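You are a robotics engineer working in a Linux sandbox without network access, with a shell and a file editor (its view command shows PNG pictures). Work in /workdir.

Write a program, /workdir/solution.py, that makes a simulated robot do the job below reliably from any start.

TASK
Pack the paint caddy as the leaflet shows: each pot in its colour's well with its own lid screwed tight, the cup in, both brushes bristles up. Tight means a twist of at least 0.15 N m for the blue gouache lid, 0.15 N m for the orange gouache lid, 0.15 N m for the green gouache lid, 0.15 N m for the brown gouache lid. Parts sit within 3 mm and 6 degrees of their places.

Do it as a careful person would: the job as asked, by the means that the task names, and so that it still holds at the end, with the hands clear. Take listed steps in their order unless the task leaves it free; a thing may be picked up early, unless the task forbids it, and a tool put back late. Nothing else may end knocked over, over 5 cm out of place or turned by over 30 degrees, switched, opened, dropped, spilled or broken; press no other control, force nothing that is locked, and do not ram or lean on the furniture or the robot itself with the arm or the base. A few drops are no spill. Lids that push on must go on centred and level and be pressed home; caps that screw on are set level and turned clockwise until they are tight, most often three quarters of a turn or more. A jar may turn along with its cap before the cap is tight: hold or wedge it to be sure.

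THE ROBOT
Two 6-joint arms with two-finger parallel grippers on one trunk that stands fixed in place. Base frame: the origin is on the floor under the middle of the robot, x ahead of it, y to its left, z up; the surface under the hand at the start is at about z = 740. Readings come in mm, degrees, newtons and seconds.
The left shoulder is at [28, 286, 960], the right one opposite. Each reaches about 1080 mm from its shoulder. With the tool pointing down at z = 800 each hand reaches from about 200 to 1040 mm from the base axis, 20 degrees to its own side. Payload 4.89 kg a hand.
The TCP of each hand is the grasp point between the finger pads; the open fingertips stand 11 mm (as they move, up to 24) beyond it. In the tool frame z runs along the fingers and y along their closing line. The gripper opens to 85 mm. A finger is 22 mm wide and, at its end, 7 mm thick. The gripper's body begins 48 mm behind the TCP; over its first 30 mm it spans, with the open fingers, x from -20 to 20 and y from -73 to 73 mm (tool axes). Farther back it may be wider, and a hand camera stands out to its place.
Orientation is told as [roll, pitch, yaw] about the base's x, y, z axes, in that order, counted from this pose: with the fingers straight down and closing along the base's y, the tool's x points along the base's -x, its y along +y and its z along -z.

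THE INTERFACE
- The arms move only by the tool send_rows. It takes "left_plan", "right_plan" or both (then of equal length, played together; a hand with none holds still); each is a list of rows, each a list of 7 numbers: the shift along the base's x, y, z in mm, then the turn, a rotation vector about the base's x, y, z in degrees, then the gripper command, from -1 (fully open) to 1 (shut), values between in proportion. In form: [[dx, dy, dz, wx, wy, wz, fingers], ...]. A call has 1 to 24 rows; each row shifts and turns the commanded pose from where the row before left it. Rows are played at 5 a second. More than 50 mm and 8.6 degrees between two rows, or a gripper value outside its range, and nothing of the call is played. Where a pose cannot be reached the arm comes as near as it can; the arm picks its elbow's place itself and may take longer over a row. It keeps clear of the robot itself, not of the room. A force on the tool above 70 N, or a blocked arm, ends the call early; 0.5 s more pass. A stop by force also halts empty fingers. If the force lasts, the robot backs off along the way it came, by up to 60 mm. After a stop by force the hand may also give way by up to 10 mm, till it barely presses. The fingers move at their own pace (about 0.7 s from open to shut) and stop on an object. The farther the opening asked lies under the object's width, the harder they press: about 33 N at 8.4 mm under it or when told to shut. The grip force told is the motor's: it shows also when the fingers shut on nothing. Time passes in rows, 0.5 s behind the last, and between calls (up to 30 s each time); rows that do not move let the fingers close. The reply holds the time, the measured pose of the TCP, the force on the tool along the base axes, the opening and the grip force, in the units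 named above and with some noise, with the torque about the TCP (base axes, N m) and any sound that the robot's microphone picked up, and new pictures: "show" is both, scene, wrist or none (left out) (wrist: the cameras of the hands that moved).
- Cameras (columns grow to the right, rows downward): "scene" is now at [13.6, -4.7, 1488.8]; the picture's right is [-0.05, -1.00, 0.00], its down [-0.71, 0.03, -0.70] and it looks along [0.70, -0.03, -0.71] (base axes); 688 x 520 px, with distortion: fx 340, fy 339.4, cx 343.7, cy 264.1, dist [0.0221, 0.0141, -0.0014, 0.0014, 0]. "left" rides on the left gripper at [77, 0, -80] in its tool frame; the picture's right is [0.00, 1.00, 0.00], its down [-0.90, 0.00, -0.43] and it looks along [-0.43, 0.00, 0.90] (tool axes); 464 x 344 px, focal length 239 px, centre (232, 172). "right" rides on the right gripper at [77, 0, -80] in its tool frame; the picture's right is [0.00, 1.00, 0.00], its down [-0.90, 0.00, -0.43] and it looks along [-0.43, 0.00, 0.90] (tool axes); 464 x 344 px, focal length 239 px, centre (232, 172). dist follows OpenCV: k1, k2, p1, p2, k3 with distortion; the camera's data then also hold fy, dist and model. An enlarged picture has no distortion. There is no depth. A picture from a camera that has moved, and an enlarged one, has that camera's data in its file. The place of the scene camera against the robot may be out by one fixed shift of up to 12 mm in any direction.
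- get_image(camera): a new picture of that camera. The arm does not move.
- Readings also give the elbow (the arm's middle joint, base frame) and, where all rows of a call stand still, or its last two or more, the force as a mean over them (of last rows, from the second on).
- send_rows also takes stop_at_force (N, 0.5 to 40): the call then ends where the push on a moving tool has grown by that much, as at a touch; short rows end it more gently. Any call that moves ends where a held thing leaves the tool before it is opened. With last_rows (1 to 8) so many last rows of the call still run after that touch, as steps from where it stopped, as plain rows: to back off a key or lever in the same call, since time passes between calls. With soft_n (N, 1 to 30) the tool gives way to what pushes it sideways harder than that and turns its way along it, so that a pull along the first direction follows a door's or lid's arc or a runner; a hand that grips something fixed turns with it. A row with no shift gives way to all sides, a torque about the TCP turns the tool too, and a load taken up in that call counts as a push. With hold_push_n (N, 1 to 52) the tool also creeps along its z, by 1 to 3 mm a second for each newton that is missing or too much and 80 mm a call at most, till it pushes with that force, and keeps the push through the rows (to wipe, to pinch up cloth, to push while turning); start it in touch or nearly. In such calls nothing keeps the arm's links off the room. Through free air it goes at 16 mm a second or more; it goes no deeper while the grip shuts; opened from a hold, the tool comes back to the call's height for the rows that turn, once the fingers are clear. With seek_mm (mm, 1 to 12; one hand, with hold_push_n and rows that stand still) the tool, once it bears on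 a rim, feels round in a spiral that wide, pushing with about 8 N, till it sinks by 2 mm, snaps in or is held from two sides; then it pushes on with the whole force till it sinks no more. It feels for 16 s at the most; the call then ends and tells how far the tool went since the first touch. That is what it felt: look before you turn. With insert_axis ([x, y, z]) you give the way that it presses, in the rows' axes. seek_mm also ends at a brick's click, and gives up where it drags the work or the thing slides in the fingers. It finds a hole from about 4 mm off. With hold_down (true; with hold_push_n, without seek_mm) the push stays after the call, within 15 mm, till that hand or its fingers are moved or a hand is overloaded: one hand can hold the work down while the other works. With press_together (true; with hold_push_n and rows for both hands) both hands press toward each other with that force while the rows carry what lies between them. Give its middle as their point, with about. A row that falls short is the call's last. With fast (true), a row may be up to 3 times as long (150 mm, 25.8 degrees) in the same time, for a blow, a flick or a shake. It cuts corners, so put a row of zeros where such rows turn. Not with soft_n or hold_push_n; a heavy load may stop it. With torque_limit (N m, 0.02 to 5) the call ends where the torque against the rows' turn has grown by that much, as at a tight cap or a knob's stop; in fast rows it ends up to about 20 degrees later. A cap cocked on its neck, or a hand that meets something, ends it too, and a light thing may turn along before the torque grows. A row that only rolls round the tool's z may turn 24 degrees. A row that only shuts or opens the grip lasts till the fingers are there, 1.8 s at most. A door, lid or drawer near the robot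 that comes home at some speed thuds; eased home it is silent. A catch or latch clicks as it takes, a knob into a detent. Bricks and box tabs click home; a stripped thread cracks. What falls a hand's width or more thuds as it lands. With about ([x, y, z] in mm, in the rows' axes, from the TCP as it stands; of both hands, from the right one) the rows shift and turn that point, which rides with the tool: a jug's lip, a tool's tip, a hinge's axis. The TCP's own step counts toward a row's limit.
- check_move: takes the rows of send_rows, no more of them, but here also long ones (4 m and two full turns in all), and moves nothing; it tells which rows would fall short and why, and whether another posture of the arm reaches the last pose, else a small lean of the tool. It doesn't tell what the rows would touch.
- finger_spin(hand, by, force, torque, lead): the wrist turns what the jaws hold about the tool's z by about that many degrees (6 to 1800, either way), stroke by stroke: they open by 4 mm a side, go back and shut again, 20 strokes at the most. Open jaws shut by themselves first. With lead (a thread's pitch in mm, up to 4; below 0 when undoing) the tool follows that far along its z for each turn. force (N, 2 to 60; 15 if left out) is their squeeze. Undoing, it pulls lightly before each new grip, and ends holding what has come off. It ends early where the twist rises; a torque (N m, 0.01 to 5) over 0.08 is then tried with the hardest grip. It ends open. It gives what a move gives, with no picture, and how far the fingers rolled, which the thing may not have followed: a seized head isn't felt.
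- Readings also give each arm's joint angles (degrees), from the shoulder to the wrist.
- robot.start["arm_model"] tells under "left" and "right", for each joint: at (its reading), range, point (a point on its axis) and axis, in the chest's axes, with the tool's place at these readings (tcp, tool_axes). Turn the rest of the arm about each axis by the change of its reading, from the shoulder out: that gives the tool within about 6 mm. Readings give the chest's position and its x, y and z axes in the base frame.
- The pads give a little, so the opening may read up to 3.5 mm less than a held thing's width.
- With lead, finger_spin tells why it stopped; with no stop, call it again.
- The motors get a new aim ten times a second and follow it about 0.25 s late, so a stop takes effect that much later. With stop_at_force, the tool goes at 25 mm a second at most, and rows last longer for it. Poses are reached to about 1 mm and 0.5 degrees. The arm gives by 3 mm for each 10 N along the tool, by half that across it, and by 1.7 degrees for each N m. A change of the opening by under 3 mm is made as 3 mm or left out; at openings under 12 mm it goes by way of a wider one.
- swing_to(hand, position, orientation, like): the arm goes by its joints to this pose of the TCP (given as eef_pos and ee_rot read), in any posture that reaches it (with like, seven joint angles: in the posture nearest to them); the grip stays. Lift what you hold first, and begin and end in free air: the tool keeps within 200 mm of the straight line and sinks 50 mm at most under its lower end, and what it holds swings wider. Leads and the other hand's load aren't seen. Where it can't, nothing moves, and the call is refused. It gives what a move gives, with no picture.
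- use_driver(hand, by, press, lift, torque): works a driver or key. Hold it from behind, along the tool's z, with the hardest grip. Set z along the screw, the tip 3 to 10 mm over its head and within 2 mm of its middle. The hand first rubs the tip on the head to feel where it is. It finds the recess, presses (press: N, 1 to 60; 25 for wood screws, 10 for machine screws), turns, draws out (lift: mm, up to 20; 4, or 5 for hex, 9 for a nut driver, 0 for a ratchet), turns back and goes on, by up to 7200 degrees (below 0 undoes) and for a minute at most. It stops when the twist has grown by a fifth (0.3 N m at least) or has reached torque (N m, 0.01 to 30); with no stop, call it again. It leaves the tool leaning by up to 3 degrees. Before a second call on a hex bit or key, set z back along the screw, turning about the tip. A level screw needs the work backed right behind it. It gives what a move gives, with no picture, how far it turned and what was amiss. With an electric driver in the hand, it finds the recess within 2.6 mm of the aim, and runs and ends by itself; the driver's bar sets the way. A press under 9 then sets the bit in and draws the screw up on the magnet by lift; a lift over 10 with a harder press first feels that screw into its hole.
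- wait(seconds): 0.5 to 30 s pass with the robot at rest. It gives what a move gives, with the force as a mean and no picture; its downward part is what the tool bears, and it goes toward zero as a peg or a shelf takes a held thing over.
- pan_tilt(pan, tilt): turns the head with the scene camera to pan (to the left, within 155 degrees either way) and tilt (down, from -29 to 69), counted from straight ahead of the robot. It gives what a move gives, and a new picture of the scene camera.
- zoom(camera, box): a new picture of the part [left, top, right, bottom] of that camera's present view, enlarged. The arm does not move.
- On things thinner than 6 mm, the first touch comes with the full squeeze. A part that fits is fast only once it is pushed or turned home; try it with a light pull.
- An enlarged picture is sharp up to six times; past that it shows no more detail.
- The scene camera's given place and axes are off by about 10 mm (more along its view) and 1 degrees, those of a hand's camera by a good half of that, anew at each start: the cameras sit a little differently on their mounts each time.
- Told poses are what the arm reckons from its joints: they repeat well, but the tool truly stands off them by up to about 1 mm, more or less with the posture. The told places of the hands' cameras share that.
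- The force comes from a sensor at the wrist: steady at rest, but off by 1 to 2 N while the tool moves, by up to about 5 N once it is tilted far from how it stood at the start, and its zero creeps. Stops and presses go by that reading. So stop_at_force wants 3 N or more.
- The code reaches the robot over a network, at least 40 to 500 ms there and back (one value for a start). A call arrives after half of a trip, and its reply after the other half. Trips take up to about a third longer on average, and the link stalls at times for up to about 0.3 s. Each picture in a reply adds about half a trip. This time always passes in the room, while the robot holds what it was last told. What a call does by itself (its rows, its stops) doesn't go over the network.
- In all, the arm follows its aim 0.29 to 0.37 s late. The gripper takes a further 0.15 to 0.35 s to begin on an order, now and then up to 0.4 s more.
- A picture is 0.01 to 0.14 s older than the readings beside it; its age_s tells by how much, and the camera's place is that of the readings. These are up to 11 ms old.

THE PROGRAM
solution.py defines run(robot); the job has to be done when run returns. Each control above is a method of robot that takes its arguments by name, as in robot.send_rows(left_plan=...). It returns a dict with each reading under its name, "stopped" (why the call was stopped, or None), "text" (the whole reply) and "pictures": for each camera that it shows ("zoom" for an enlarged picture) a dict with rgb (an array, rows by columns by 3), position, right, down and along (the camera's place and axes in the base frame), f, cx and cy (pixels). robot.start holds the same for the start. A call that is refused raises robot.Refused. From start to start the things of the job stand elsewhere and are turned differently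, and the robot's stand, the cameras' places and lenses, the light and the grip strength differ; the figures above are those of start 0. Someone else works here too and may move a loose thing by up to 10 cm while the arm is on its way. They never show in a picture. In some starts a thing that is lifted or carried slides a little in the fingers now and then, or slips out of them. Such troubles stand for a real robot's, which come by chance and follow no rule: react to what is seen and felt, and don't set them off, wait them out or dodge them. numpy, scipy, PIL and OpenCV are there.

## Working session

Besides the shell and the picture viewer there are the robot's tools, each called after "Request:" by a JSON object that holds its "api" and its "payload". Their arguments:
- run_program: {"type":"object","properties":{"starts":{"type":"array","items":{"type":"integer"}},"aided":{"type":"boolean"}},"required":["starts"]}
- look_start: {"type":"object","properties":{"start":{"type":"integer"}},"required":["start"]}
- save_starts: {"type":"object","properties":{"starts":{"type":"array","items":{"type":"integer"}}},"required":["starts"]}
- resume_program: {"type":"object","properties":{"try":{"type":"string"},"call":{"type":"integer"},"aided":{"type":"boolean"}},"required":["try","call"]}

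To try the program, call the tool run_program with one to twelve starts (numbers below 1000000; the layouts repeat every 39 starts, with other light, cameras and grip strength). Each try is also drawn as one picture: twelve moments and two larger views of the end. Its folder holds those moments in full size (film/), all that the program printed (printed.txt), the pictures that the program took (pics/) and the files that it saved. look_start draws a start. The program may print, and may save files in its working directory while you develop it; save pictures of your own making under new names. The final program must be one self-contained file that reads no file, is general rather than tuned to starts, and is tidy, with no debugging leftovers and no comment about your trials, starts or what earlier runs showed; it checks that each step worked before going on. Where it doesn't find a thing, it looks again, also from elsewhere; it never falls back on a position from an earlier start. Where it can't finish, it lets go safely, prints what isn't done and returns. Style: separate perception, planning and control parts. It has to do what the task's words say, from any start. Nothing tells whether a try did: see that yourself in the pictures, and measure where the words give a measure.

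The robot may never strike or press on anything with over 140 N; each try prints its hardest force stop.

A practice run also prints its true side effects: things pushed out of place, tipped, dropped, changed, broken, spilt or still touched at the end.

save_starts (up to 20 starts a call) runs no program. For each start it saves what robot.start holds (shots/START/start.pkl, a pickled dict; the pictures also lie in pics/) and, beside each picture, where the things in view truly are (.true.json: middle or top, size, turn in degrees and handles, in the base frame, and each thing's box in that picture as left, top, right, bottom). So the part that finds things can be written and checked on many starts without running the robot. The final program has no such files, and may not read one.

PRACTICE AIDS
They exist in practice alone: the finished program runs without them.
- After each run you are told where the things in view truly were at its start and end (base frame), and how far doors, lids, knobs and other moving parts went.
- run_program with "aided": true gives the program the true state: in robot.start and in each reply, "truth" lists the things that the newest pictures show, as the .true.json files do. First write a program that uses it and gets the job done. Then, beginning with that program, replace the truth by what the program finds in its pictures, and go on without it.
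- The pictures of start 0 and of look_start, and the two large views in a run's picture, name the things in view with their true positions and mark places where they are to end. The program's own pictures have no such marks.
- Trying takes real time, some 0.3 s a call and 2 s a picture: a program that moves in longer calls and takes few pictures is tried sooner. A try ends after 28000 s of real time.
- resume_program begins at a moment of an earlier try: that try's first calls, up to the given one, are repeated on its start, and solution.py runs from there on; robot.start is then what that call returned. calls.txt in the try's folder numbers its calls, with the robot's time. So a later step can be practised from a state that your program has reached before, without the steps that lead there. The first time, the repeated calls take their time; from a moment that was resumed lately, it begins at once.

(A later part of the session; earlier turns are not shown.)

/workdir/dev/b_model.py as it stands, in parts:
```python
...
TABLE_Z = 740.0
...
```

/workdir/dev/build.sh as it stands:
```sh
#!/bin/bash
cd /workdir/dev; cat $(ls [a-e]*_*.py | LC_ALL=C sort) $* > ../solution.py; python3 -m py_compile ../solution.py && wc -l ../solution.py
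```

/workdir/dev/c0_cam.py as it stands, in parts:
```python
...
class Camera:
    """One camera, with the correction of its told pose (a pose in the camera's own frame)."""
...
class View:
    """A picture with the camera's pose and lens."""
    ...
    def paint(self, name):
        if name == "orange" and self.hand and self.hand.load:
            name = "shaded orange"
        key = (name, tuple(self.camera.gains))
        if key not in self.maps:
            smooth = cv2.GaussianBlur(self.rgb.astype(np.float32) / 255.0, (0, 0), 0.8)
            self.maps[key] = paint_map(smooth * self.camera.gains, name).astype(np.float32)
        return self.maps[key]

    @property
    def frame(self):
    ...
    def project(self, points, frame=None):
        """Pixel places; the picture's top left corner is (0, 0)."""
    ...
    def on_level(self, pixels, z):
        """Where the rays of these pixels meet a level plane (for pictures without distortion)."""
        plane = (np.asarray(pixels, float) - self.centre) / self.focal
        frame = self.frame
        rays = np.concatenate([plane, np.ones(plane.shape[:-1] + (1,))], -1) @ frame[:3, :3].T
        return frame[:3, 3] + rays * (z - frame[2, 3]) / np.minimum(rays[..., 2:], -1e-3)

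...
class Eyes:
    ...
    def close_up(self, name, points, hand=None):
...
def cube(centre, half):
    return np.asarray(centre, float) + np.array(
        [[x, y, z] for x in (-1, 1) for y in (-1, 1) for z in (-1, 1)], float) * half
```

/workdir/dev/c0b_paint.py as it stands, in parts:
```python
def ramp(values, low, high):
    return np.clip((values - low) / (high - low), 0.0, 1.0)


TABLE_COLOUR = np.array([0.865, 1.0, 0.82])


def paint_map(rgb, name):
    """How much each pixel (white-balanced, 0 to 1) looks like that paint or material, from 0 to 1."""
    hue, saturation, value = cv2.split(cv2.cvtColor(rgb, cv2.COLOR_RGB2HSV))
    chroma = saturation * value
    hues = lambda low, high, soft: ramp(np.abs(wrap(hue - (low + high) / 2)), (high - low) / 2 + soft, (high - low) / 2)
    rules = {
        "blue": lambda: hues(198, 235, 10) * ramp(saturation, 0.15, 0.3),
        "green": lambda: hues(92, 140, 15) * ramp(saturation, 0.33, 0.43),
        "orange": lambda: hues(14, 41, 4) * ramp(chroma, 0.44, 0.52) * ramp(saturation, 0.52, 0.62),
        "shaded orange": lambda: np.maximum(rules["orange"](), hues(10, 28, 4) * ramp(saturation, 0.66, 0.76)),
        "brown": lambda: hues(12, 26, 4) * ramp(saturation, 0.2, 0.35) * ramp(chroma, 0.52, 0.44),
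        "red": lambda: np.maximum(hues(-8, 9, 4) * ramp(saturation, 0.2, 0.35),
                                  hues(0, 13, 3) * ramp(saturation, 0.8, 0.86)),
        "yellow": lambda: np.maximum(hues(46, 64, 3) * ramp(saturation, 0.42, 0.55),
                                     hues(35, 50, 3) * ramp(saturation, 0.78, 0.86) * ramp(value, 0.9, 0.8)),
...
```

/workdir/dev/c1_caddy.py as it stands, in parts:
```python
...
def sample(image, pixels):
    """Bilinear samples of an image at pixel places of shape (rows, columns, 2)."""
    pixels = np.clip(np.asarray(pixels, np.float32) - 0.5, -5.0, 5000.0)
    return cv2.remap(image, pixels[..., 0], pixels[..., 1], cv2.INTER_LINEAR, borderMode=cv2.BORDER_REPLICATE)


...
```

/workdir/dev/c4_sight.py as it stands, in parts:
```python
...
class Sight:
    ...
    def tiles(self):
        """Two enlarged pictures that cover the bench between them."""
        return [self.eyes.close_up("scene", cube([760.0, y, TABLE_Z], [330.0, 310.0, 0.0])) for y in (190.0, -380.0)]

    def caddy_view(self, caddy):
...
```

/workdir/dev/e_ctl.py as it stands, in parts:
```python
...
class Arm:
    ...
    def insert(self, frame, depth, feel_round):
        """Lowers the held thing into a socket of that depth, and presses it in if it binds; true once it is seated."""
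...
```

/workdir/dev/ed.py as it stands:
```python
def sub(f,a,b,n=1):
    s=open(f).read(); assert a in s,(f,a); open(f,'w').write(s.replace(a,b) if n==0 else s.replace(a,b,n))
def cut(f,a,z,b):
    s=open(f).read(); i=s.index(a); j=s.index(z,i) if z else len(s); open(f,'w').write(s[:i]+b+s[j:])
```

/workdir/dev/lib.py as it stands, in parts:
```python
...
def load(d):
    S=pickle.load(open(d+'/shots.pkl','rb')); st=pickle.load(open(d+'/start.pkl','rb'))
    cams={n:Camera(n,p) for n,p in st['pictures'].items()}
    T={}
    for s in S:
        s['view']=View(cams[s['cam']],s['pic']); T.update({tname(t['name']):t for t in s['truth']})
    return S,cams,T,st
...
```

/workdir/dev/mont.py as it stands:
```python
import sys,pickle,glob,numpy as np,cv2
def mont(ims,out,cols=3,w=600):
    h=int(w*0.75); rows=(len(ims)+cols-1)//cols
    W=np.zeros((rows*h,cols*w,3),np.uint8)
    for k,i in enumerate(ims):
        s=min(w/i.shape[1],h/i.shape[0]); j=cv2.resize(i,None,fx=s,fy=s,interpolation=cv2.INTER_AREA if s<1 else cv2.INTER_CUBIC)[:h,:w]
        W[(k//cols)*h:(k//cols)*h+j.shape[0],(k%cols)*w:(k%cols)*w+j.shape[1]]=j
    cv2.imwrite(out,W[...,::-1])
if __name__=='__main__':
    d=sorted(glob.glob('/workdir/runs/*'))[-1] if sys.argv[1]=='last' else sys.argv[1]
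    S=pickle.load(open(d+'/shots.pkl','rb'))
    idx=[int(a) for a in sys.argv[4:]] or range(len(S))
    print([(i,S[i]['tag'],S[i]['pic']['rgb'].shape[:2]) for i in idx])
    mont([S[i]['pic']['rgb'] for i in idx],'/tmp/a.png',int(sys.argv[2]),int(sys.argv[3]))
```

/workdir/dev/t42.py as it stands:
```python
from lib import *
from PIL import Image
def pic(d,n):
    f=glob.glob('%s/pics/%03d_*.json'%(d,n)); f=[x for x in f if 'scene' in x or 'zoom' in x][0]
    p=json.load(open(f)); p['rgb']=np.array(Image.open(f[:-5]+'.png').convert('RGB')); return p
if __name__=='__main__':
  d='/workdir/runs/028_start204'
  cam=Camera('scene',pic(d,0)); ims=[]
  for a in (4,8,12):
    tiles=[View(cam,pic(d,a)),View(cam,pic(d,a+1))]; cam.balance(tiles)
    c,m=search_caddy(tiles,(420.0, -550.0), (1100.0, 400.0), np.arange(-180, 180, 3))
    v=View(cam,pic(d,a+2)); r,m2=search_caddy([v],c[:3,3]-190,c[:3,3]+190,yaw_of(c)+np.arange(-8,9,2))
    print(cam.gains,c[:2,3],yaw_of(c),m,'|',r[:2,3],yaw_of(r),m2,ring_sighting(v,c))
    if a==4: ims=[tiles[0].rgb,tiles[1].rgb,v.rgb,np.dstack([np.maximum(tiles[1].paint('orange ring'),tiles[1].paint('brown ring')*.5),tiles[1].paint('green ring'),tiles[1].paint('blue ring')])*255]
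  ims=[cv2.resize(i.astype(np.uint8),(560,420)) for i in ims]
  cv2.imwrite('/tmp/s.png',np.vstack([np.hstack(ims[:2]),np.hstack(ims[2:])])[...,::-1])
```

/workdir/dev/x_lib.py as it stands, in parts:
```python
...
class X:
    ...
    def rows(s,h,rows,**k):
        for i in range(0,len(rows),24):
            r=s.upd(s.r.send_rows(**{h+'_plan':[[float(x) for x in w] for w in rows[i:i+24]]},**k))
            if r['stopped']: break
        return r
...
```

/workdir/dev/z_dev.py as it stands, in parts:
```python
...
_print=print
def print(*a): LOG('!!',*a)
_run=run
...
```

View /tmp/s.png

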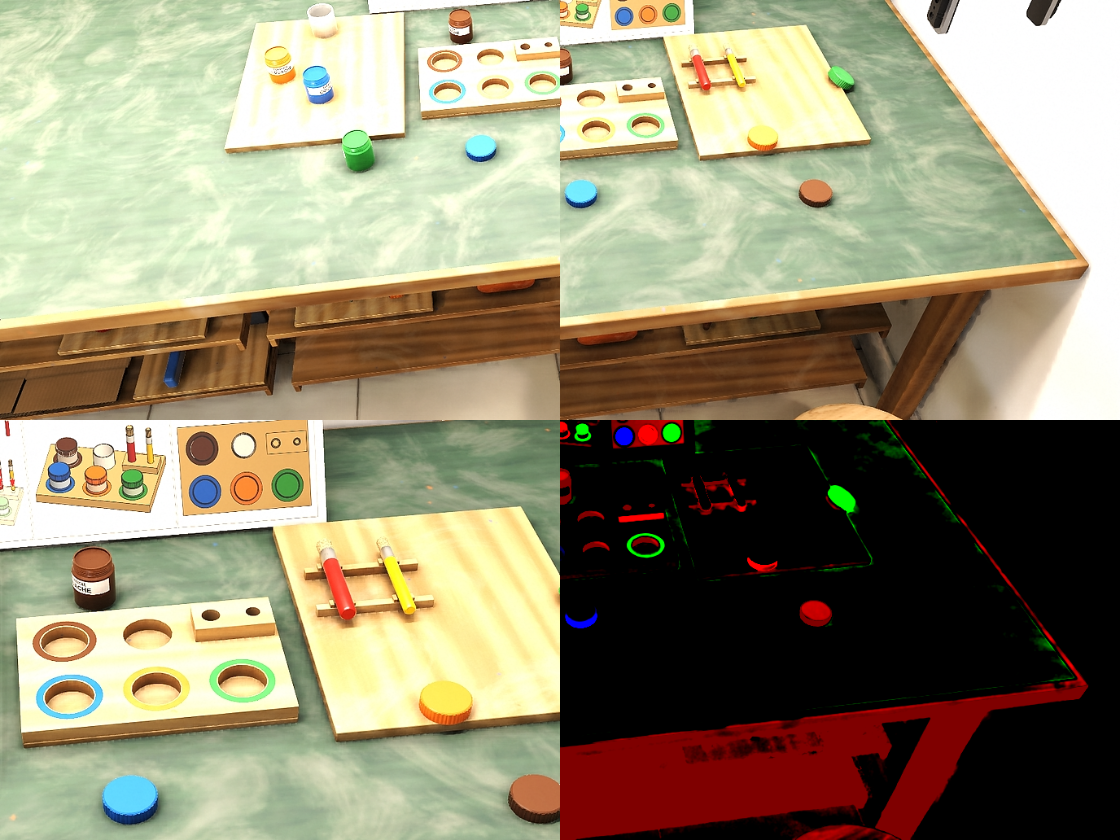

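```bash
cd /workdir/dev && cat > t43.py <<'E'
from lib import *
from PIL import Image
def tab(f):
    rgb=np.array(Image.open(f).convert('RGB')); x=cv2.blur(rgb,(5,5)).astype(np.float32)/255
    m=paint_map(x,'table')>0.9
    return (np.median(x[m],0)*255 if m.sum()>500 else np.zeros(3))
seen=set(); rows=[]
for d in sorted(glob.glob('/workdir/runs/0[12]*_start*'))+sorted(glob.glob('/workdir/shots/*')):
    k=d.split('start')[-1].split('/')[-1]
    if k in seen: continue
    fs=[sorted(glob.glob(d+'/pics/000_%s.png'%c)) for c in('scene','left','right')]
    if not all(fs): continue
    seen.add(k); rows.append((k,[tab(f[0])[1] for f in fs]))
rows.sort(key=lambda r:-r[1][0])
print(len(rows)); print(' '.join('%s:%d/%d/%d'%(k,*v) for k,v in rows))
d='/workdir/runs/028_start204/pics/'
print([(f,tab(d+f+'.png').round()) for f in('000_scene','003_scene','004_zoom','005_zoom','006_zoom','007_scene')])
E
python3 t43.py
```

```text
58
204:152/183/127 19:140/161/131 39:133/155/135 217:128/150/117 9:128/154/148 35:127/138/145 205:125/115/143 14:122/144/116 11:121/139/121 81:121/146/109 23:121/164/146 213:121/144/159 87:120/169/169 80:120/153/140 32:119/125/117 6:119/150/145 20:118/143/150 208:118/143/111 33:118/124/114 89:117/149/129 1:117/148/120 28:116/163/123 21:116/132/123 50:115/131/124 4:114/172/120 92:114/136/113 38:114/127/112 211:113/181/114 220:113/126/149 29:112/155/126 0:111/152/124 12:111/135/142 26:111/159/143 36:110/145/120 10:110/185/133 25:110/168/145 5:109/119/106 30:108/161/140 107:107/139/123 18:107/176/140 15:106/152/103 8:106/129/144 219:105/131/130 7:105/138/105 2:104/178/141 3:104/119/145 16:103/144/125 202:101/120/127 216:101/151/139 37:100/153/128 27:98/124/129 34:98/128/120 13:97/128/130 114:94/151/114 24:93/173/146 17:87/134/137 22:86/145/144 31:84/102/125
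[('000_scene', array([134., 152., 116.], dtype=float32)), ('003_scene', array([137., 155., 120.], dtype=float32)), ('004_zoom', array([219., 237., 200.], dtype=float32)), ('005_zoom', array([175., 194., 159.], dtype=float32)), ('006_zoom', array([157., 175., 143.], dtype=float32)), ('007_scene', array([135., 152., 116.], dtype=float32))]
```

```bash
cd /workdir/dev && cat > t44.py <<'E'
from t42 import *
def tab(rgb):
    x=cv2.blur(rgb,(5,5)).astype(np.float32)/255
    m=paint_map(x,'table')>0.9
    return (np.median(x[m],0)[1]*255 if m.sum()>500 else 0)
for d in sorted(glob.glob('/workdir/runs/028*')):
    out={}
    for f in sorted(glob.glob(d+'/pics/*.png')):
        p=json.load(open(f[:-4]+'.json')); rgb=np.array(Image.open(f).convert('RGB'))
        kind=('S' if p['position'][2]>1400 else 'H')+('z' if 'zoom' in f else 'w')
        out.setdefault(kind,[]).append((rgb.mean(),tab(rgb),(rgb.max(-1)>=252).mean()))
    print(d[-3:],' | '.join('%s n%d mean %s table %s clip %.2f'%(k,len(v),np.percentile([x[0] for x in v],[5,95]).round().astype(int),np.percentile([x[1] for x in v if x[1]],[5,50,100]).round().astype(int),np.max([x[2] for x in v])) for k,v in sorted(out.items())))
d='/workdir/runs/028_start204'; cam=Camera('scene',pic(d,3)); w=cam.whole
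for n in(4,5,6):
    z=View(cam,pic(d,n)); px=np.dstack(np.meshgrid(np.arange(5,680,4.),np.arange(5,515,4.))); P=z.on_level(px,740.)
    a=sample(cv2.GaussianBlur(z.rgb.astype(np.float32),(0,0),5),px); b=sample(cv2.GaussianBlur(w.rgb.astype(np.float32),(0,0),5*w.focal[0]/z.focal[0]),w.project(P))
    print(n,'mean in whole',b.mean().round(),[(lo,int(np.median(a[(b>lo-4)&(b<lo+4)]))) for lo in range(30,250,20) if ((b>lo-4)&(b<lo+4)).sum()>20])
E
python3 t44.py
```

```text
202 Hw n21 mean [102 129] table [ 99 124 145] clip 0.05 | Hz n28 mean [ 80 128] table [ 63  97 138] clip 0.02 | Sw n2 mean [124 126] table [101 104 106] clip 0.00 | Sz n57 mean [108 133] table [112 121 144] clip 0.01
204 Hw n2 mean [130 157] table [130 155 183] clip 0.08 | Sw n10 mean [165 183] table [152 155 158] clip 0.41 | Sz n27 mean [148 185] table [169 185 237] clip 0.42
205 Hw n47 mean [ 88 137] table [ 93 118 156] clip 0.17 | Hz n29 mean [ 84 156] table [ 60 102 146] clip 0.30 | Sw n2 mean [146 149] table [125 130 134] clip 0.01 | Sz n78 mean [132 169] table [130 147 177] clip 0.26
208 Hw n35 mean [ 97 121] table [104 118 143] clip 0.04 | Hz n48 mean [ 92 133] table [ 74 106 137] clip 0.08 | Sw n2 mean [136 140] table [118 122 127] clip 0.00 | Sz n73 mean [126 148] table [124 139 163] clip 0.02
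211 Hw n35 mean [103 145] table [122 134 181] clip 0.19 | Hz n33 mean [100 134] table [ 69 115 162] clip 0.13 | Sw n2 mean [131 134] table [113 114 115] clip 0.00 | Sz n71 mean [121 149] table [121 139 164] clip 0.03
213 Hw n24 mean [109 147] table [108 129 159] clip 0.18 | Hz n31 mean [ 99 153] table [ 68 116 148] clip 0.03 | Sw n2 mean [140 140] table [121 122 124] clip 0.09 | Sz n63 mean [120 150] table [132 140 169] clip 0.06
216 Hw n24 mean [115 150] table [124 145 163] clip 0.21 | Hz n28 mean [102 164] table [ 76 115 157] clip 0.10 | Sw n2 mean [132 135] table [101 103 105] clip 0.00 | Sz n66 mean [131 141] table [115 133 140] clip 0.00
217 Hw n21 mean [107 142] table [113 125 152] clip 0.13 | Hz n28 mean [ 98 151] table [ 58 101 139] clip 0.08 | Sw n2 mean [140 147] table [127 128 128] clip 0.01 | Sz n60 mean [133 154] table [125 132 150] clip 0.04
219 Hw n25 mean [103 136] table [102 128 145] clip 0.09 | Hz n29 mean [ 95 144] table [ 63 108 164] clip 0.05 | Sw n2 mean [137 140] table [106 110 116] clip 0.00 | Sz n73 mean [121 149] table [118 136 166] clip 0.05
220 Hw n21 mean [ 97 147] table [109 138 152] clip 0.14 | Hz n28 mean [ 99 154] table [ 66 119 149] clip 0.19 | Sw n2 mean [137 142] table [113 116 119] clip 0.00 | Sz n60 mean [130 150] table [126 139 163] clip 0.11
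4 mean in whole 124.0 [(30, 54), (50, 93), (70, 126), (90, 155), (110, 185), (130, 204), (150, 227), (170, 245), (190, 234), (210, 239), (230, 246)]
5 mean in whole 134.0 [(30, 49), (50, 77), (70, 105), (90, 139), (110, 162), (130, 183), (150, 205), (170, 223), (190, 228), (210, 250), (230, 254)]
6 mean in whole 155.0 [(30, 52), (50, 65), (70, 95), (90, 122), (110, 146), (130, 164), (150, 185), (170, 204), (190, 215), (210, 237), (230, 241)]
```

Request:
{"api": "save_starts", "payload": {"starts": [300,301,302,303,304,305,306,307,308,309,310,311,312,313,314,315,316,317,318,319]}}

```text
shots/300: start.pkl, pics/000_scene.true.json, pics/000_right.true.json, pics/000_left.true.json
shots/301: start.pkl, pics/000_scene.true.json, pics/000_right.true.json, pics/000_left.true.json
shots/302: start.pkl, pics/000_scene.true.json, pics/000_right.true.json, pics/000_left.true.json
shots/303: start.pkl, pics/000_scene.true.json, pics/000_right.true.json, pics/000_left.true.json
shots/304: start.pkl, pics/000_scene.true.json, pics/000_right.true.json, pics/000_left.true.json
shots/305: start.pkl, pics/000_scene.true.json, pics/000_right.true.json, pics/000_left.true.json
shots/306: start.pkl, pics/000_scene.true.json, pics/000_right.true.json, pics/000_left.true.json
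shots/307: start.pkl, pics/000_scene.true.json, pics/000_right.true.json, pics/000_left.true.json
shots/308: start.pkl, pics/000_scene.true.json, pics/000_right.true.json, pics/000_left.true.json
shots/309: start.pkl, pics/000_scene.true.json, pics/000_right.true.json, pics/000_left.true.json
shots/310: start.pkl, pics/000_scene.true.json, pics/000_right.true.json, pics/000_left.true.json
shots/311: start.pkl, pics/000_scene.true.json, pics/000_right.true.json, pics/000_left.true.json
shots/312: start.pkl, pics/000_scene.true.json, pics/000_right.true.json, pics/000_left.true.json
shots/313: start.pkl, pics/000_scene.true.json, pics/000_right.true.json, pics/000_left.true.json
shots/314: start.pkl, pics/000_scene.true.json, pics/000_right.true.json, pics/000_left.true.json
shots/315: start.pkl, pics/000_scene.true.json, pics/000_right.true.json, pics/000_left.true.json
shots/316: start.pkl, pics/000_scene.true.json, pics/000_right.true.json, pics/000_left.true.json
shots/317: start.pkl, pics/000_scene.true.json, pics/000_right.true.json, pics/000_left.true.json
shots/318: start.pkl, pics/000_scene.true.json, pics/000_right.true.json, pics/000_left.true.json
shots/319: start.pkl, pics/000_scene.true.json, pics/000_right.true.json, pics/000_left.true.json
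```

Request:
{"api": "save_starts", "payload": {"starts": [320,321,322,323,324,325,326,327,328,329,330,331,332,333,334,335,336,337,338,339]}}

```text
shots/320: start.pkl, pics/000_scene.true.json, pics/000_right.true.json, pics/000_left.true.json
shots/321: start.pkl, pics/000_scene.true.json, pics/000_right.true.json, pics/000_left.true.json
shots/322: start.pkl, pics/000_scene.true.json, pics/000_right.true.json, pics/000_left.true.json
shots/323: start.pkl, pics/000_scene.true.json, pics/000_right.true.json, pics/000_left.true.json
shots/324: start.pkl, pics/000_scene.true.json, pics/000_right.true.json, pics/000_left.true.json
shots/325: start.pkl, pics/000_scene.true.json, pics/000_right.true.json, pics/000_left.true.json
shots/326: start.pkl, pics/000_scene.true.json, pics/000_right.true.json, pics/000_left.true.json
shots/327: start.pkl, pics/000_scene.true.json, pics/000_right.true.json, pics/000_left.true.json
shots/328: start.pkl, pics/000_scene.true.json, pics/000_right.true.json, pics/000_left.true.json
shots/329: start.pkl, pics/000_scene.true.json, pics/000_right.true.json, pics/000_left.true.json
shots/330: start.pkl, pics/000_scene.true.json, pics/000_right.true.json, pics/000_left.true.json
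shots/331: start.pkl, pics/000_scene.true.json, pics/000_right.true.json, pics/000_left.true.json
shots/332: start.pkl, pics/000_scene.true.json, pics/000_right.true.json, pics/000_left.true.json
shots/333: start.pkl, pics/000_scene.true.json, pics/000_right.true.json, pics/000_left.true.json
shots/334: start.pkl, pics/000_scene.true.json, pics/000_right.true.json, pics/000_left.true.json
shots/335: start.pkl, pics/000_scene.true.json, pics/000_right.true.json, pics/000_left.true.json
shots/336: start.pkl, pics/000_scene.true.json, pics/000_right.true.json, pics/000_left.true.json
shots/337: start.pkl, pics/000_scene.true.json, pics/000_right.true.json, pics/000_left.true.json
shots/338: start.pkl, pics/000_scene.true.json, pics/000_right.true.json, pics/000_left.true.json
shots/339: start.pkl, pics/000_scene.true.json, pics/000_right.true.json, pics/000_left.true.json
```

Request:
{"api": "save_starts", "payload": {"starts": [340,341,342,343,344,345,346,347,348,349,350,351,352,353,354,355,356,357,358,359]}}

```text
shots/340: start.pkl, pics/000_scene.true.json, pics/000_right.true.json, pics/000_left.true.json
shots/341: start.pkl, pics/000_scene.true.json, pics/000_right.true.json, pics/000_left.true.json
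shots/342: start.pkl, pics/000_scene.true.json, pics/000_right.true.json, pics/000_left.true.json
shots/343: start.pkl, pics/000_scene.true.json, pics/000_right.true.json, pics/000_left.true.json
shots/344: start.pkl, pics/000_scene.true.json, pics/000_right.true.json, pics/000_left.true.json
shots/345: start.pkl, pics/000_scene.true.json, pics/000_right.true.json, pics/000_left.true.json
shots/346: start.pkl, pics/000_scene.true.json, pics/000_right.true.json, pics/000_left.true.json
shots/347: start.pkl, pics/000_scene.true.json, pics/000_right.true.json, pics/000_left.true.json
shots/348: start.pkl, pics/000_scene.true.json, pics/000_right.true.json, pics/000_left.true.json
shots/349: start.pkl, pics/000_scene.true.json, pics/000_right.true.json, pics/000_left.true.json
shots/350: start.pkl, pics/000_scene.true.json, pics/000_right.true.json, pics/000_left.true.json
shots/351: start.pkl, pics/000_scene.true.json, pics/000_right.true.json, pics/000_left.true.json
shots/352: start.pkl, pics/000_scene.true.json, pics/000_right.true.json, pics/000_left.true.json
shots/353: start.pkl, pics/000_scene.true.json, pics/000_right.true.json, pics/000_left.true.json
shots/354: start.pkl, pics/000_scene.true.json, pics/000_right.true.json, pics/000_left.true.json
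shots/355: start.pkl, pics/000_scene.true.json, pics/000_right.true.json, pics/000_left.true.json
shots/356: start.pkl, pics/000_scene.true.json, pics/000_right.true.json, pics/000_left.true.json
shots/357: start.pkl, pics/000_scene.true.json, pics/000_right.true.json, pics/000_left.true.json
shots/358: start.pkl, pics/000_scene.true.json, pics/000_right.true.json, pics/000_left.true.json
shots/359: start.pkl, pics/000_scene.true.json, pics/000_right.true.json, pics/000_left.true.json
```

Request:
{"api": "save_starts", "payload": {"starts": [360,361,362,363,364,365,366,367,368,369,370,371,372,373,374,375,376,377,378,379]}}

```text
shots/360: start.pkl, pics/000_scene.true.json, pics/000_right.true.json, pics/000_left.true.json
shots/361: start.pkl, pics/000_scene.true.json, pics/000_right.true.json, pics/000_left.true.json
shots/362: start.pkl, pics/000_scene.true.json, pics/000_right.true.json, pics/000_left.true.json
shots/363: start.pkl, pics/000_scene.true.json, pics/000_right.true.json, pics/000_left.true.json
shots/364: start.pkl, pics/000_scene.true.json, pics/000_right.true.json, pics/000_left.true.json
shots/365: start.pkl, pics/000_scene.true.json, pics/000_right.true.json, pics/000_left.true.json
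shots/366: start.pkl, pics/000_scene.true.json, pics/000_right.true.json, pics/000_left.true.json
shots/367: start.pkl, pics/000_scene.true.json, pics/000_right.true.json, pics/000_left.true.json
shots/368: start.pkl, pics/000_scene.true.json, pics/000_right.true.json, pics/000_left.true.json
shots/369: start.pkl, pics/000_scene.true.json, pics/000_right.true.json, pics/000_left.true.json
shots/370: start.pkl, pics/000_scene.true.json, pics/000_right.true.json, pics/000_left.true.json
shots/371: start.pkl, pics/000_scene.true.json, pics/000_right.true.json, pics/000_left.true.json
shots/372: start.pkl, pics/000_scene.true.json, pics/000_right.true.json, pics/000_left.true.json
shots/373: start.pkl, pics/000_scene.true.json, pics/000_right.true.json, pics/000_left.true.json
shots/374: start.pkl, pics/000_scene.true.json, pics/000_right.true.json, pics/000_left.true.json
shots/375: start.pkl, pics/000_scene.true.json, pics/000_right.true.json, pics/000_left.true.json
shots/376: start.pkl, pics/000_scene.true.json, pics/000_right.true.json, pics/000_left.true.json
shots/377: start.pkl, pics/000_scene.true.json, pics/000_right.true.json, pics/000_left.true.json
shots/378: start.pkl, pics/000_scene.true.json, pics/000_right.true.json, pics/000_left.true.json
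shots/379: start.pkl, pics/000_scene.true.json, pics/000_right.true.json, pics/000_left.true.json
```

```bash
cd /workdir/dev && cat > t45.py <<'E'
from lib import *
from PIL import Image
def stats(f):
    rgb=np.array(Image.open(f).convert('RGB')); x=cv2.blur(rgb,(5,5)).astype(np.float32)/255
    m=paint_map(x,'table')>0.9; t=np.median(x[m],0) if m.sum()>300 else np.ones(3)
    g=rgb.mean(-1).astype(np.float32); noise=np.median(np.abs(g-cv2.blur(g,(3,3)))[m]) if m.sum()>300 else 0
    return rgb.mean(),(rgb.max(-1)>=252).mean(),t[0]/t[1],t[2]/t[1],noise,np.percentile(np.abs(cv2.Laplacian(cv2.blur(g,(2,2)),cv2.CV_32F)),99.5)/rgb.mean()*100
seen={}
for d in sorted(glob.glob('/workdir/runs/0[12]*_start*'))+sorted(glob.glob('/workdir/shots/*')):
    k=d.split('start')[-1].split('/')[-1]
    fs=[glob.glob(d+'/pics/000_%s.png'%c) for c in('scene','left','right')]
    if k not in seen and all(fs): seen[k]=[stats(f[0]) for f in fs]
print(len(seen))
for i,c in enumerate(('scene','left','right')):
    for j,n in enumerate(('mean','clip','r/g','b/g','noise','sharp')):
        r=sorted(seen,key=lambda k:seen[k][i][j]); f=lambda ks:' '.join('%s:%.3g'%(k,seen[k][i][j]) for k in ks)
        print(c,n,f(r[:3]) if j!=1 and j!=4 else '','| med %.3g |'%seen[r[len(r)//2]][i][j],f(r[-6 if j<2 else -3:]) if j!=5 else '')
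E
python3 t45.py
```

```text
138
scene mean 313:98.7 17:102 22:109 | med 132 | 80:153 365:155 331:155 19:159 307:162 204:173
scene clip  | med 0.000749 | 331:0.128 19:0.132 345:0.209 365:0.214 307:0.243 204:0.359
scene r/g 316:0.755 320:0.76 37:0.78 | med 0.85 | 11:0.917 50:0.922 1:0.932
scene b/g 17:0.678 328:0.68 202:0.683 | med 0.761 | 6:0.84 14:0.844 35:0.866
scene noise  | med 1.26 | 9:1.78 307:1.81 204:2.15
scene sharp 301:31.8 375:31.9 361:32.3 | med 46.6 | 
left mean 31:101 328:101 338:101 | med 132 | 370:154 2:158 204:158 10:159 301:163 331:163
left clip  | med 0.00387 | 370:0.126 320:0.132 331:0.141 30:0.142 305:0.174 343:0.188
left r/g 342:0.812 323:0.815 114:0.828 | med 0.891 | 313:0.944 80:0.948 15:0.961
left b/g 50:0.748 202:0.75 17:0.754 | med 0.812 | 321:0.876 318:0.879 23:0.884
left noise  | med 0.889 | 332:1.41 360:1.41 346:1.48
left sharp 335:20.8 13:23 39:23.1 | med 45 | 
right mean 337:98.2 315:101 81:104 | med 127 | 3:150 329:154 364:155 340:156 87:157 314:158
right clip  | med 0.00428 | 314:0.121 6:0.13 340:0.168 329:0.185 12:0.198 364:0.208
right r/g 323:0.804 371:0.811 217:0.812 | med 0.878 | 365:0.929 339:0.929 374:0.932
right b/g 372:0.708 337:0.714 306:0.716 | med 0.791 | 28:0.862 301:0.862 216:0.885
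right noise  | med 0.852 | 350:1.52 364:1.56 360:1.56
right sharp 321:24.7 37:25.2 301:25.8 | med 50.8 | 
```

```bash
cd /workdir/dev && python3 - <<'E'
import sys; sys.path.insert(0,'.')
from ed import *
sub('c0_cam.py','''            smooth = cv2.GaussianBlur(self.rgb.astype(np.float32) / 255.0, (0, 0), 0.8)
            self.maps[key] = paint_map(smooth * self.camera.gains, name).astype(np.float32)
        return self.maps[key]
''','''            smooth = cv2.GaussianBlur(self.rgb.astype(np.float32) / 255.0, (0, 0), 0.8)
            colours = (smooth if name == "yellow" else unclipped(smooth)) * self.camera.gains
            self.maps[key] = paint_map(colours * dimming(colours[::4, ::4]), name).astype(np.float32)
        return self.maps[key]
''')
sub('c0b_paint.py','''TABLE_COLOUR = np.array([0.865, 1.0, 0.82])

''','''TABLE_COLOUR = np.array([0.865, 1.0, 0.82])
BRIGHTEST_TABLE = 0.58


def unclipped(rgb):
    """Makes up for a red or blue channel that has run into its top, which would turn orange yellow and blue cyan."""
    green = rgb[..., 1:2]
    missing = np.maximum(green + 0.5 * (green - rgb[..., ::-1]) - rgb, 0.0)
    return rgb + missing * ramp(rgb, 0.95, 0.985)


def dimming(rgb):
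    """The factor that brings an overexposed picture down to the usual brightness, judged by the table's top."""
    table = rgb[..., 1][paint_map(rgb, "table") > 0.9]
    return min(BRIGHTEST_TABLE / float(np.median(table)), 1.0) if len(table) > 0.03 * rgb[..., 1].size else 1.0

''')
sub('c4_sight.py','''        return [self.eyes.close_up("scene", cube([760.0, y, TABLE_Z], [330.0, 310.0, 0.0])) for y in (190.0, -380.0)]
''','''        near, far = max(self.world.front_edge, 400.0), min(self.world.leaflet_foot[0] + 140.0, 1250.0)
        return [self.eyes.close_up("scene", cube([(near + far) / 2, y, TABLE_Z], [(far - near) / 2, 310.0, 0.0]))
                for y in (190.0, -380.0)]
''')
E
python3 t42.py
```

```text
[0.95 1.   1.  ] [ 900. -100.] -89.99999999999999 0.42095059156417847 | [ 900. -100.] -89.99999999999999 0.867843508720398 <lib.Edges object at 0x7f2137d79ba0>
[0.96 1.   1.01] [902. -98.] -89.99999999999999 0.7533614635467529 | [902. -98.] -89.99999999999999 0.8471206426620483 <lib.Edges object at 0x7f2137dcd590>
[0.96 1.   1.01] [ 898. -102.] -89.99999999999999 0.6539983153343201 | [ 898. -102.] -89.99999999999999 0.8491925001144409 <lib.Edges object at 0x7f2152648aa0>
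```

View /tmp/s.png

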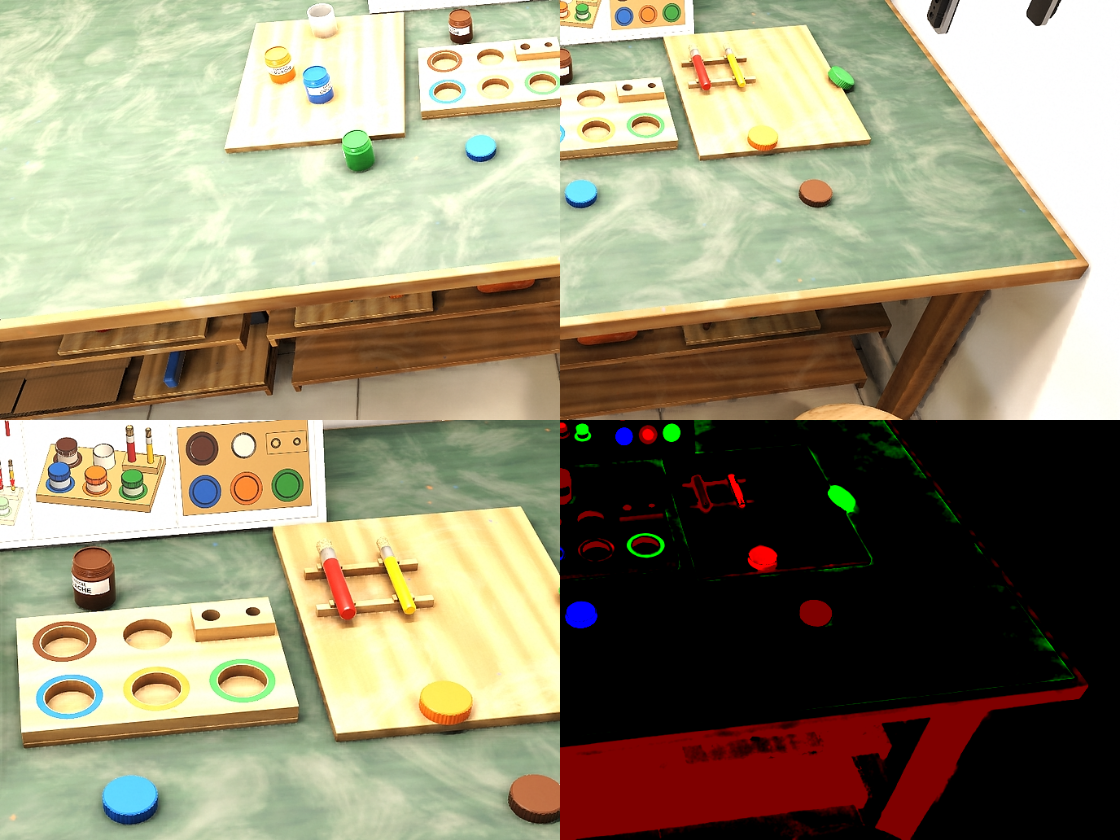

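```bash
cd /workdir/dev && sed -i 's/^def print(\*a): LOG/def print(*a): a[0].startswith("Twists") or LOG/' z_dev.py && ./build.sh z_dev.py
```

```text
2359 ../solution.py
```

Request:
{"api": "run_program", "payload": {"starts": [204,208,211,307,331,364,313], "aided": true}}

```text
start 204: the program ran to its end; ended at 4489 s after 1439 calls; force stops 0; side effects: none; picture: runs/033_start204/film.png
truly, at the start (base frame, mm): wooden paint caddy middle [875.0, -75.0, 758.0], turned -90.0 degrees; blue gouache pot middle [861.0, 207.0, 777.0], turned -26.0 degrees; orange gouache pot middle [920.0, 273.0, 777.0], turned -74.0 degrees; green gouache pot middle [718.0, 141.0, 765.0], turned 107.0 degrees; brown gouache pot middle [1001.0, -31.0, 765.0], turned -151.0 degrees; white brush cup middle [1037.0, 212.0, 775.0], turned -88.0 degrees; thick stencil brush middle [963.0, -265.0, 770.0], turned -90.0 degrees; thin stencil brush middle [963.0, -325.0, 768.0], turned -90.0 degrees; blue gouache lid middle [716.0, -39.0, 746.0], turned -9.0 degrees; orange gouache lid middle [784.0, -327.0, 758.0], turned -94.0 degrees; green gouache lid middle [915.0, -500.0, 757.0], turned 169.0 degrees; brown gouache lid middle [670.0, -375.0, 746.0], turned 5.0 degrees; lid ware board middle [925.0, -360.0, 753.0], turned -90.0 degrees
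truly, at the end (base frame, mm): wooden paint caddy middle [876.0, -75.0, 758.0], turned -90.0 degrees; blue gouache pot middle [837.0, 3.0, 771.0], turned -89.0 degrees; orange gouache pot middle [838.0, -74.0, 771.0], turned -143.0 degrees; green gouache pot middle [837.0, -151.0, 771.0], turned 73.0 degrees; brown gouache pot middle [916.0, 4.0, 771.0], turned -165.0 degrees; white brush cup middle [1077.0, 16.0, 762.0], turned -180.0 degrees; thick stencil brush middle [914.0, -135.0, 804.0], turned -75.0 degrees; thin stencil brush middle [914.0, -176.0, 804.0], turned -68.0 degrees; blue gouache lid middle [837.0, 3.0, 793.0], turned 145.0 degrees; orange gouache lid middle [838.0, -74.0, 793.0], turned 78.0 degrees; green gouache lid middle [837.0, -151.0, 793.0], turned 75.0 degrees; brown gouache lid middle [916.0, 4.0, 793.0], turned -152.0 degrees
11 troubles; 1439 4485 !! Not done: cup clock 4485 calls 1439

start 208: the program ran to its end; ended at 1011 s after 474 calls; force stops 0; side effects: none; picture: runs/033_start208/film.png
truly, at the start (base frame, mm): wooden paint caddy middle [825.0, -25.0, 758.0], turned -90.0 degrees; blue gouache pot middle [736.0, 276.0, 777.0], turned 95.0 degrees; orange gouache pot middle [840.0, 353.0, 777.0], turned 172.0 degrees; green gouache pot middle [668.0, 119.0, 765.0], turned 176.0 degrees; brown gouache pot middle [992.0, -86.0, 765.0], turned 42.0 degrees; white brush cup middle [668.0, 240.0, 763.0], turned -39.0 degrees; thick stencil brush middle [913.0, -215.0, 770.0], turned -90.0 degrees; thin stencil brush middle [913.0, -275.0, 768.0], turned -90.0 degrees; blue gouache lid middle [933.0, -378.0, 758.0], turned 101.0 degrees; orange gouache lid middle [710.0, -225.0, 757.0], turned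 167.0 degrees; green gouache lid middle [566.0, -328.0, 746.0], turned 118.0 degrees; brown gouache lid middle [862.0, -335.0, 758.0], turned -16.0 degrees; paint pot ware board middle [875.0, 260.0, 746.0], turned -90.0 degrees; lid ware board middle [875.0, -310.0, 753.0], turned -90.0 degrees
truly, at the end (base frame, mm): wooden paint caddy middle [826.0, -24.0, 758.0], turned -90.0 degrees; blue gouache pot middle [787.0, 55.0, 771.0], turned 60.0 degrees; orange gouache pot middle [788.0, -24.0, 771.0], turned 93.0 degrees; green gouache pot middle [787.0, -100.0, 771.0], turned -171.0 degrees; brown gouache pot middle [865.0, 54.0, 771.0], turned 26.0 degrees; white brush cup middle [865.0, -24.0, 769.0], turned -38.0 degrees; thick stencil brush middle [865.0, -85.0, 804.0], turned -75.0 degrees; thin stencil brush middle [864.0, -125.0, 804.0], turned 84.0 degrees; blue gouache lid middle [787.0, 55.0, 793.0], turned -64.0 degrees; orange gouache lid middle [788.0, -24.0, 793.0], turned -92.0 degrees; green gouache lid middle [787.0, -100.0, 793.0], turned -62.0 degrees; brown gouache lid middle [865.0, 54.0, 793.0], turned 154.0 degrees
4 troubles;  474 1008 !! The caddy is packed. clock 1008 calls 474

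start 211: the program ran to its end; ended at 866 s after 414 calls; force stops 0; side effects: none; picture: runs/033_start211/film.png
truly, at the start (base frame, mm): wooden paint caddy middle [825.0, -25.0, 758.0], turned -90.0 degrees; blue gouache pot middle [985.0, 19.0, 765.0], turned 165.0 degrees; orange gouache pot middle [692.0, 86.0, 765.0], turned -98.0 degrees; green gouache pot middle [866.0, 175.0, 777.0], turned 108.0 degrees; brown gouache pot middle [677.0, 158.0, 765.0], turned 155.0 degrees; white brush cup middle [946.0, 95.0, 763.0], turned -5.0 degrees; thick stencil brush middle [913.0, -215.0, 770.0], turned -90.0 degrees; thin stencil brush middle [913.0, -275.0, 768.0], turned -90.0 degrees; blue gouache lid middle [981.0, -94.0, 746.0], turned -30.0 degrees; orange gouache lid middle [595.0, -201.0, 746.0], turned 32.0 degrees; green gouache lid middle [939.0, -383.0, 758.0], turned 89.0 degrees; brown gouache lid middle [766.0, -224.0, 758.0], turned 119.0 degrees; lid ware board middle [875.0, -310.0, 753.0], turned -90.0 degrees; paint pot ware board middle [875.0, 260.0, 746.0], turned -90.0 degrees
truly, at the end (base frame, mm): wooden paint caddy middle [826.0, -24.0, 758.0], turned -90.0 degrees; blue gouache pot middle [787.0, 56.0, 771.0], turned 154.0 degrees; orange gouache pot middle [788.0, -24.0, 771.0], turned -111.0 degrees; green gouache pot middle [789.0, -101.0, 771.0], turned 80.0 degrees; brown gouache pot middle [866.0, 53.0, 771.0], turned -142.0 degrees; white brush cup middle [865.0, -24.0, 769.0], turned -35.0 degrees; thick stencil brush middle [865.0, -84.0, 804.0], turned -75.0 degrees; thin stencil brush middle [864.0, -124.0, 804.0], turned -59.0 degrees; blue gouache lid middle [787.0, 56.0, 793.0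], turned 141.0 degrees; orange gouache lid middle [788.0, -24.0, 793.0], turned -173.0 degrees; green gouache lid middle [789.0, -101.0, 793.0], turned -86.0 degrees; brown gouache lid middle [866.0, 53.0, 793.0], turned -44.0 degrees
3 troubles;  414  864 !! The caddy is packed. clock 864 calls 414

start 307: the program ran to its end; ended at 811 s after 366 calls; force stops 0; side effects: none; picture: runs/033_start307/film.png
truly, at the start (base frame, mm): wooden paint caddy middle [839.0, -36.0, 758.0], turned -90.0 degrees; blue gouache pot middle [707.0, -28.0, 765.0], turned -4.0 degrees; orange gouache pot middle [682.0, 233.0, 765.0], turned 138.0 degrees; green gouache pot middle [782.0, 156.0, 777.0], turned -56.0 degrees; brown gouache pot middle [976.0, 132.0, 777.0], turned -39.0 degrees; white brush cup middle [951.0, 285.0, 775.0], turned -62.0 degrees; thick stencil brush middle [913.0, -215.0, 770.0], turned -90.0 degrees; thin stencil brush middle [913.0, -275.0, 768.0], turned -90.0 degrees; blue gouache lid middle [629.0, -152.0, 746.0], turned -104.0 degrees; orange gouache lid middle [779.0, -256.0, 758.0], turned 98.0 degrees; green gouache lid middle [983.0, -109.0, 746.0], turned -72.0 degrees; brown gouache lid middle [664.0, -242.0, 746.0], turned 126.0 degrees
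truly, at the end (base frame, mm): wooden paint caddy middle [840.0, -36.0, 758.0], turned -90.0 degrees; blue gouache pot middle [802.0, 42.0, 771.0], turned -18.0 degrees; orange gouache pot middle [801.0, -35.0, 771.0], turned 86.0 degrees; green gouache pot middle [800.0, -114.0, 771.0], turned -112.0 degrees; brown gouache pot middle [880.0, 42.0, 771.0], turned -67.0 degrees; white brush cup middle [879.0, -36.0, 769.0], turned -108.0 degrees; thick stencil brush middle [879.0, -97.0, 804.0], turned -75.0 degrees; thin stencil brush middle [878.0, -137.0, 804.0], turned -61.0 degrees; blue gouache lid middle [802.0, 42.0, 793.0], turned 62.0 degrees; orange gouache lid middle [801.0, -35.0, 793.0], turned -83.0 degrees; green gouache lid middle [800.0, -114.0, 793.0], turned 88.0 degrees; brown gouache lid middle [880.0, 42.0, 793.0], turned -59.0 degrees
1 troubles;  366  810 !! The caddy is packed. clock 810 calls 366

start 331: the program ran to its end; ended at 822 s after 395 calls; force stops 0; side effects: none; picture: runs/033_start331/film.png
truly, at the start (base frame, mm): wooden paint caddy middle [826.0, -62.0, 758.0], turned -90.0 degrees; blue gouache pot middle [862.0, 303.0, 777.0], turned -178.0 degrees; orange gouache pot middle [841.0, 136.0, 777.0], turned 149.0 degrees; green gouache pot middle [680.0, 108.0, 765.0], turned -24.0 degrees; brown gouache pot middle [693.0, 205.0, 765.0], turned -37.0 degrees; white brush cup middle [780.0, 301.0, 775.0], turned -147.0 degrees; thick stencil brush middle [913.0, -265.0, 770.0], turned -90.0 degrees; thin stencil brush middle [913.0, -325.0, 768.0], turned -90.0 degrees; blue gouache lid middle [981.0, -209.0, 753.0], turned -125.0 degrees; orange gouache lid middle [730.0, -491.0,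 756.0], turned -170.0 degrees; green gouache lid middle [961.0, -401.0, 758.0], turned 25.0 degrees; brown gouache lid middle [672.0, -208.0, 746.0], turned -65.0 degrees; lid ware board middle [875.0, -360.0, 753.0], turned -90.0 degrees; paint pot ware board middle [875.0, 210.0, 746.0], turned -90.0 degrees
truly, at the end (base frame, mm): wooden paint caddy middle [827.0, -62.0, 758.0], turned -90.0 degrees; blue gouache pot middle [790.0, 16.0, 771.0], turned 122.0 degrees; orange gouache pot middle [789.0, -60.0, 771.0], turned 105.0 degrees; green gouache pot middle [789.0, -139.0, 771.0], turned -32.0 degrees; brown gouache pot middle [868.0, 17.0, 771.0], turned -78.0 degrees; white brush cup middle [867.0, -62.0, 769.0], turned 168.0 degrees; thick stencil brush middle [865.0, -121.0, 804.0], turned -75.0 degrees; thin stencil brush middle [865.0, -163.0, 804.0], turned -60.0 degrees; blue gouache lid middle [790.0, 16.0, 793.0], turned -9.0 degrees; orange gouache lid middle [789.0, -60.0, 793.0], turned 72.0 degrees; green gouache lid middle [789.0, -139.0, 793.0], turned -161.0 degrees; brown gouache lid middle [868.0, 17.0, 793.0], turned 110.0 degrees
2 troubles;  395  821 !! The caddy is packed. clock 821 calls 395

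start 364: the program ran to its end; ended at 893 s after 379 calls; force stops 0; side effects: none; picture: runs/033_start364/film.png
truly, at the start (base frame, mm): wooden paint caddy middle [825.0, -25.0, 758.0], turned -90.0 degrees; blue gouache pot middle [736.0, 276.0, 777.0], turned 95.0 degrees; orange gouache pot middle [840.0, 353.0, 777.0], turned 172.0 degrees; green gouache pot middle [668.0, 119.0, 765.0], turned 176.0 degrees; brown gouache pot middle [992.0, -86.0, 765.0], turned 42.0 degrees; white brush cup middle [668.0, 240.0, 763.0], turned -39.0 degrees; thick stencil brush middle [913.0, -215.0, 770.0], turned -90.0 degrees; thin stencil brush middle [913.0, -275.0, 768.0], turned -90.0 degrees; blue gouache lid middle [933.0, -378.0, 758.0], turned 100.0 degrees; orange gouache lid middle [710.0, -226.0, 757.0], turned 167.0 degrees; green gouache lid middle [566.0, -328.0, 746.0], turned 118.0 degrees; brown gouache lid middle [862.0, -335.0, 758.0], turned -16.0 degrees; paint pot ware board middle [875.0, 260.0, 746.0], turned -90.0 degrees
truly, at the end (base frame, mm): wooden paint caddy middle [826.0, -24.0, 758.0], turned -90.0 degrees; blue gouache pot middle [787.0, 55.0, 771.0], turned 64.0 degrees; orange gouache pot middle [787.0, -24.0, 771.0], turned 63.0 degrees; green gouache pot middle [788.0, -102.0, 771.0], turned -179.0 degrees; brown gouache pot middle [865.0, 54.0, 771.0], turned 26.0 degrees; white brush cup middle [865.0, -24.0, 769.0], turned -38.0 degrees; thick stencil brush middle [865.0, -85.0, 804.0], turned -75.0 degrees; thin stencil brush middle [864.0, -125.0, 804.0], turned -60.0 degrees; blue gouache lid middle [787.0, 55.0, 793.0], turned -58.0 degrees; orange gouache lid middle [787.0, -24.0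, 793.0], turned -62.0 degrees; green gouache lid middle [788.0, -102.0, 793.0], turned -57.0 degrees; brown gouache lid middle [865.0, 54.0, 793.0], turned 148.0 degrees
1 troubles;  379  888 !! The caddy is packed. clock 888 calls 379

start 313: the program ran to its end; ended at 943 s after 372 calls; force stops 0; side effects: none; picture: runs/033_start313/film.png
truly, at the start (base frame, mm): wooden paint caddy middle [809.0, -85.0, 758.0], turned -90.0 degrees; blue gouache pot middle [994.0, -62.0, 765.0], turned 126.0 degrees; orange gouache pot middle [829.0, 285.0, 777.0], turned -147.0 degrees; green gouache pot middle [842.0, 149.0, 777.0], turned 81.0 degrees; brown gouache pot middle [690.0, 80.0, 765.0], turned -80.0 degrees; white brush cup middle [956.0, 111.0, 775.0], turned 48.0 degrees; thick stencil brush middle [913.0, -265.0, 770.0], turned -90.0 degrees; thin stencil brush middle [913.0, -325.0, 768.0], turned -90.0 degrees; blue gouache lid middle [692.0, -493.0, 746.0], turned 38.0 degrees; orange gouache lid middle [593.0, -262.0, 746.0], turned -12.0 degrees; green gouache lid middle [860.0, -485.0, 758.0], turned 82.0 degrees; brown gouache lid middle [784.0, -373.0, 758.0], turned 121.0 degrees; paint pot ware board middle [875.0, 210.0, 746.0], turned -90.0 degrees; lid ware board middle [875.0, -360.0, 753.0], turned -90.0 degrees
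truly, at the end (base frame, mm): wooden paint caddy middle [810.0, -84.0, 758.0], turned -91.0 degrees; blue gouache pot middle [772.0, -5.0, 771.0], turned 107.0 degrees; orange gouache pot middle [770.0, -83.0, 771.0], turned 170.0 degrees; green gouache pot middle [771.0, -162.0, 771.0], turned 38.0 degrees; brown gouache pot middle [850.0, -5.0, 771.0], turned -107.0 degrees; white brush cup middle [849.0, -84.0, 769.0], turned 19.0 degrees; thick stencil brush middle [848.0, -145.0, 804.0], turned -76.0 degrees; thin stencil brush middle [848.0, -184.0, 804.0], turned -60.0 degrees; blue gouache lid middle [772.0, -5.0, 793.0], turned -160.0 degrees; orange gouache lid middle [770.0, -83.0, 793.0], turned 173.0 degrees; green gouache lid middle [771.0, -162.0, 793.0], turned -76.0 degrees; brown gouache lid middle [850.0, -5.0, 793.0], turned -56.0 degrees
1 troubles;  372  936 !! The caddy is packed. clock 936 calls 372
```

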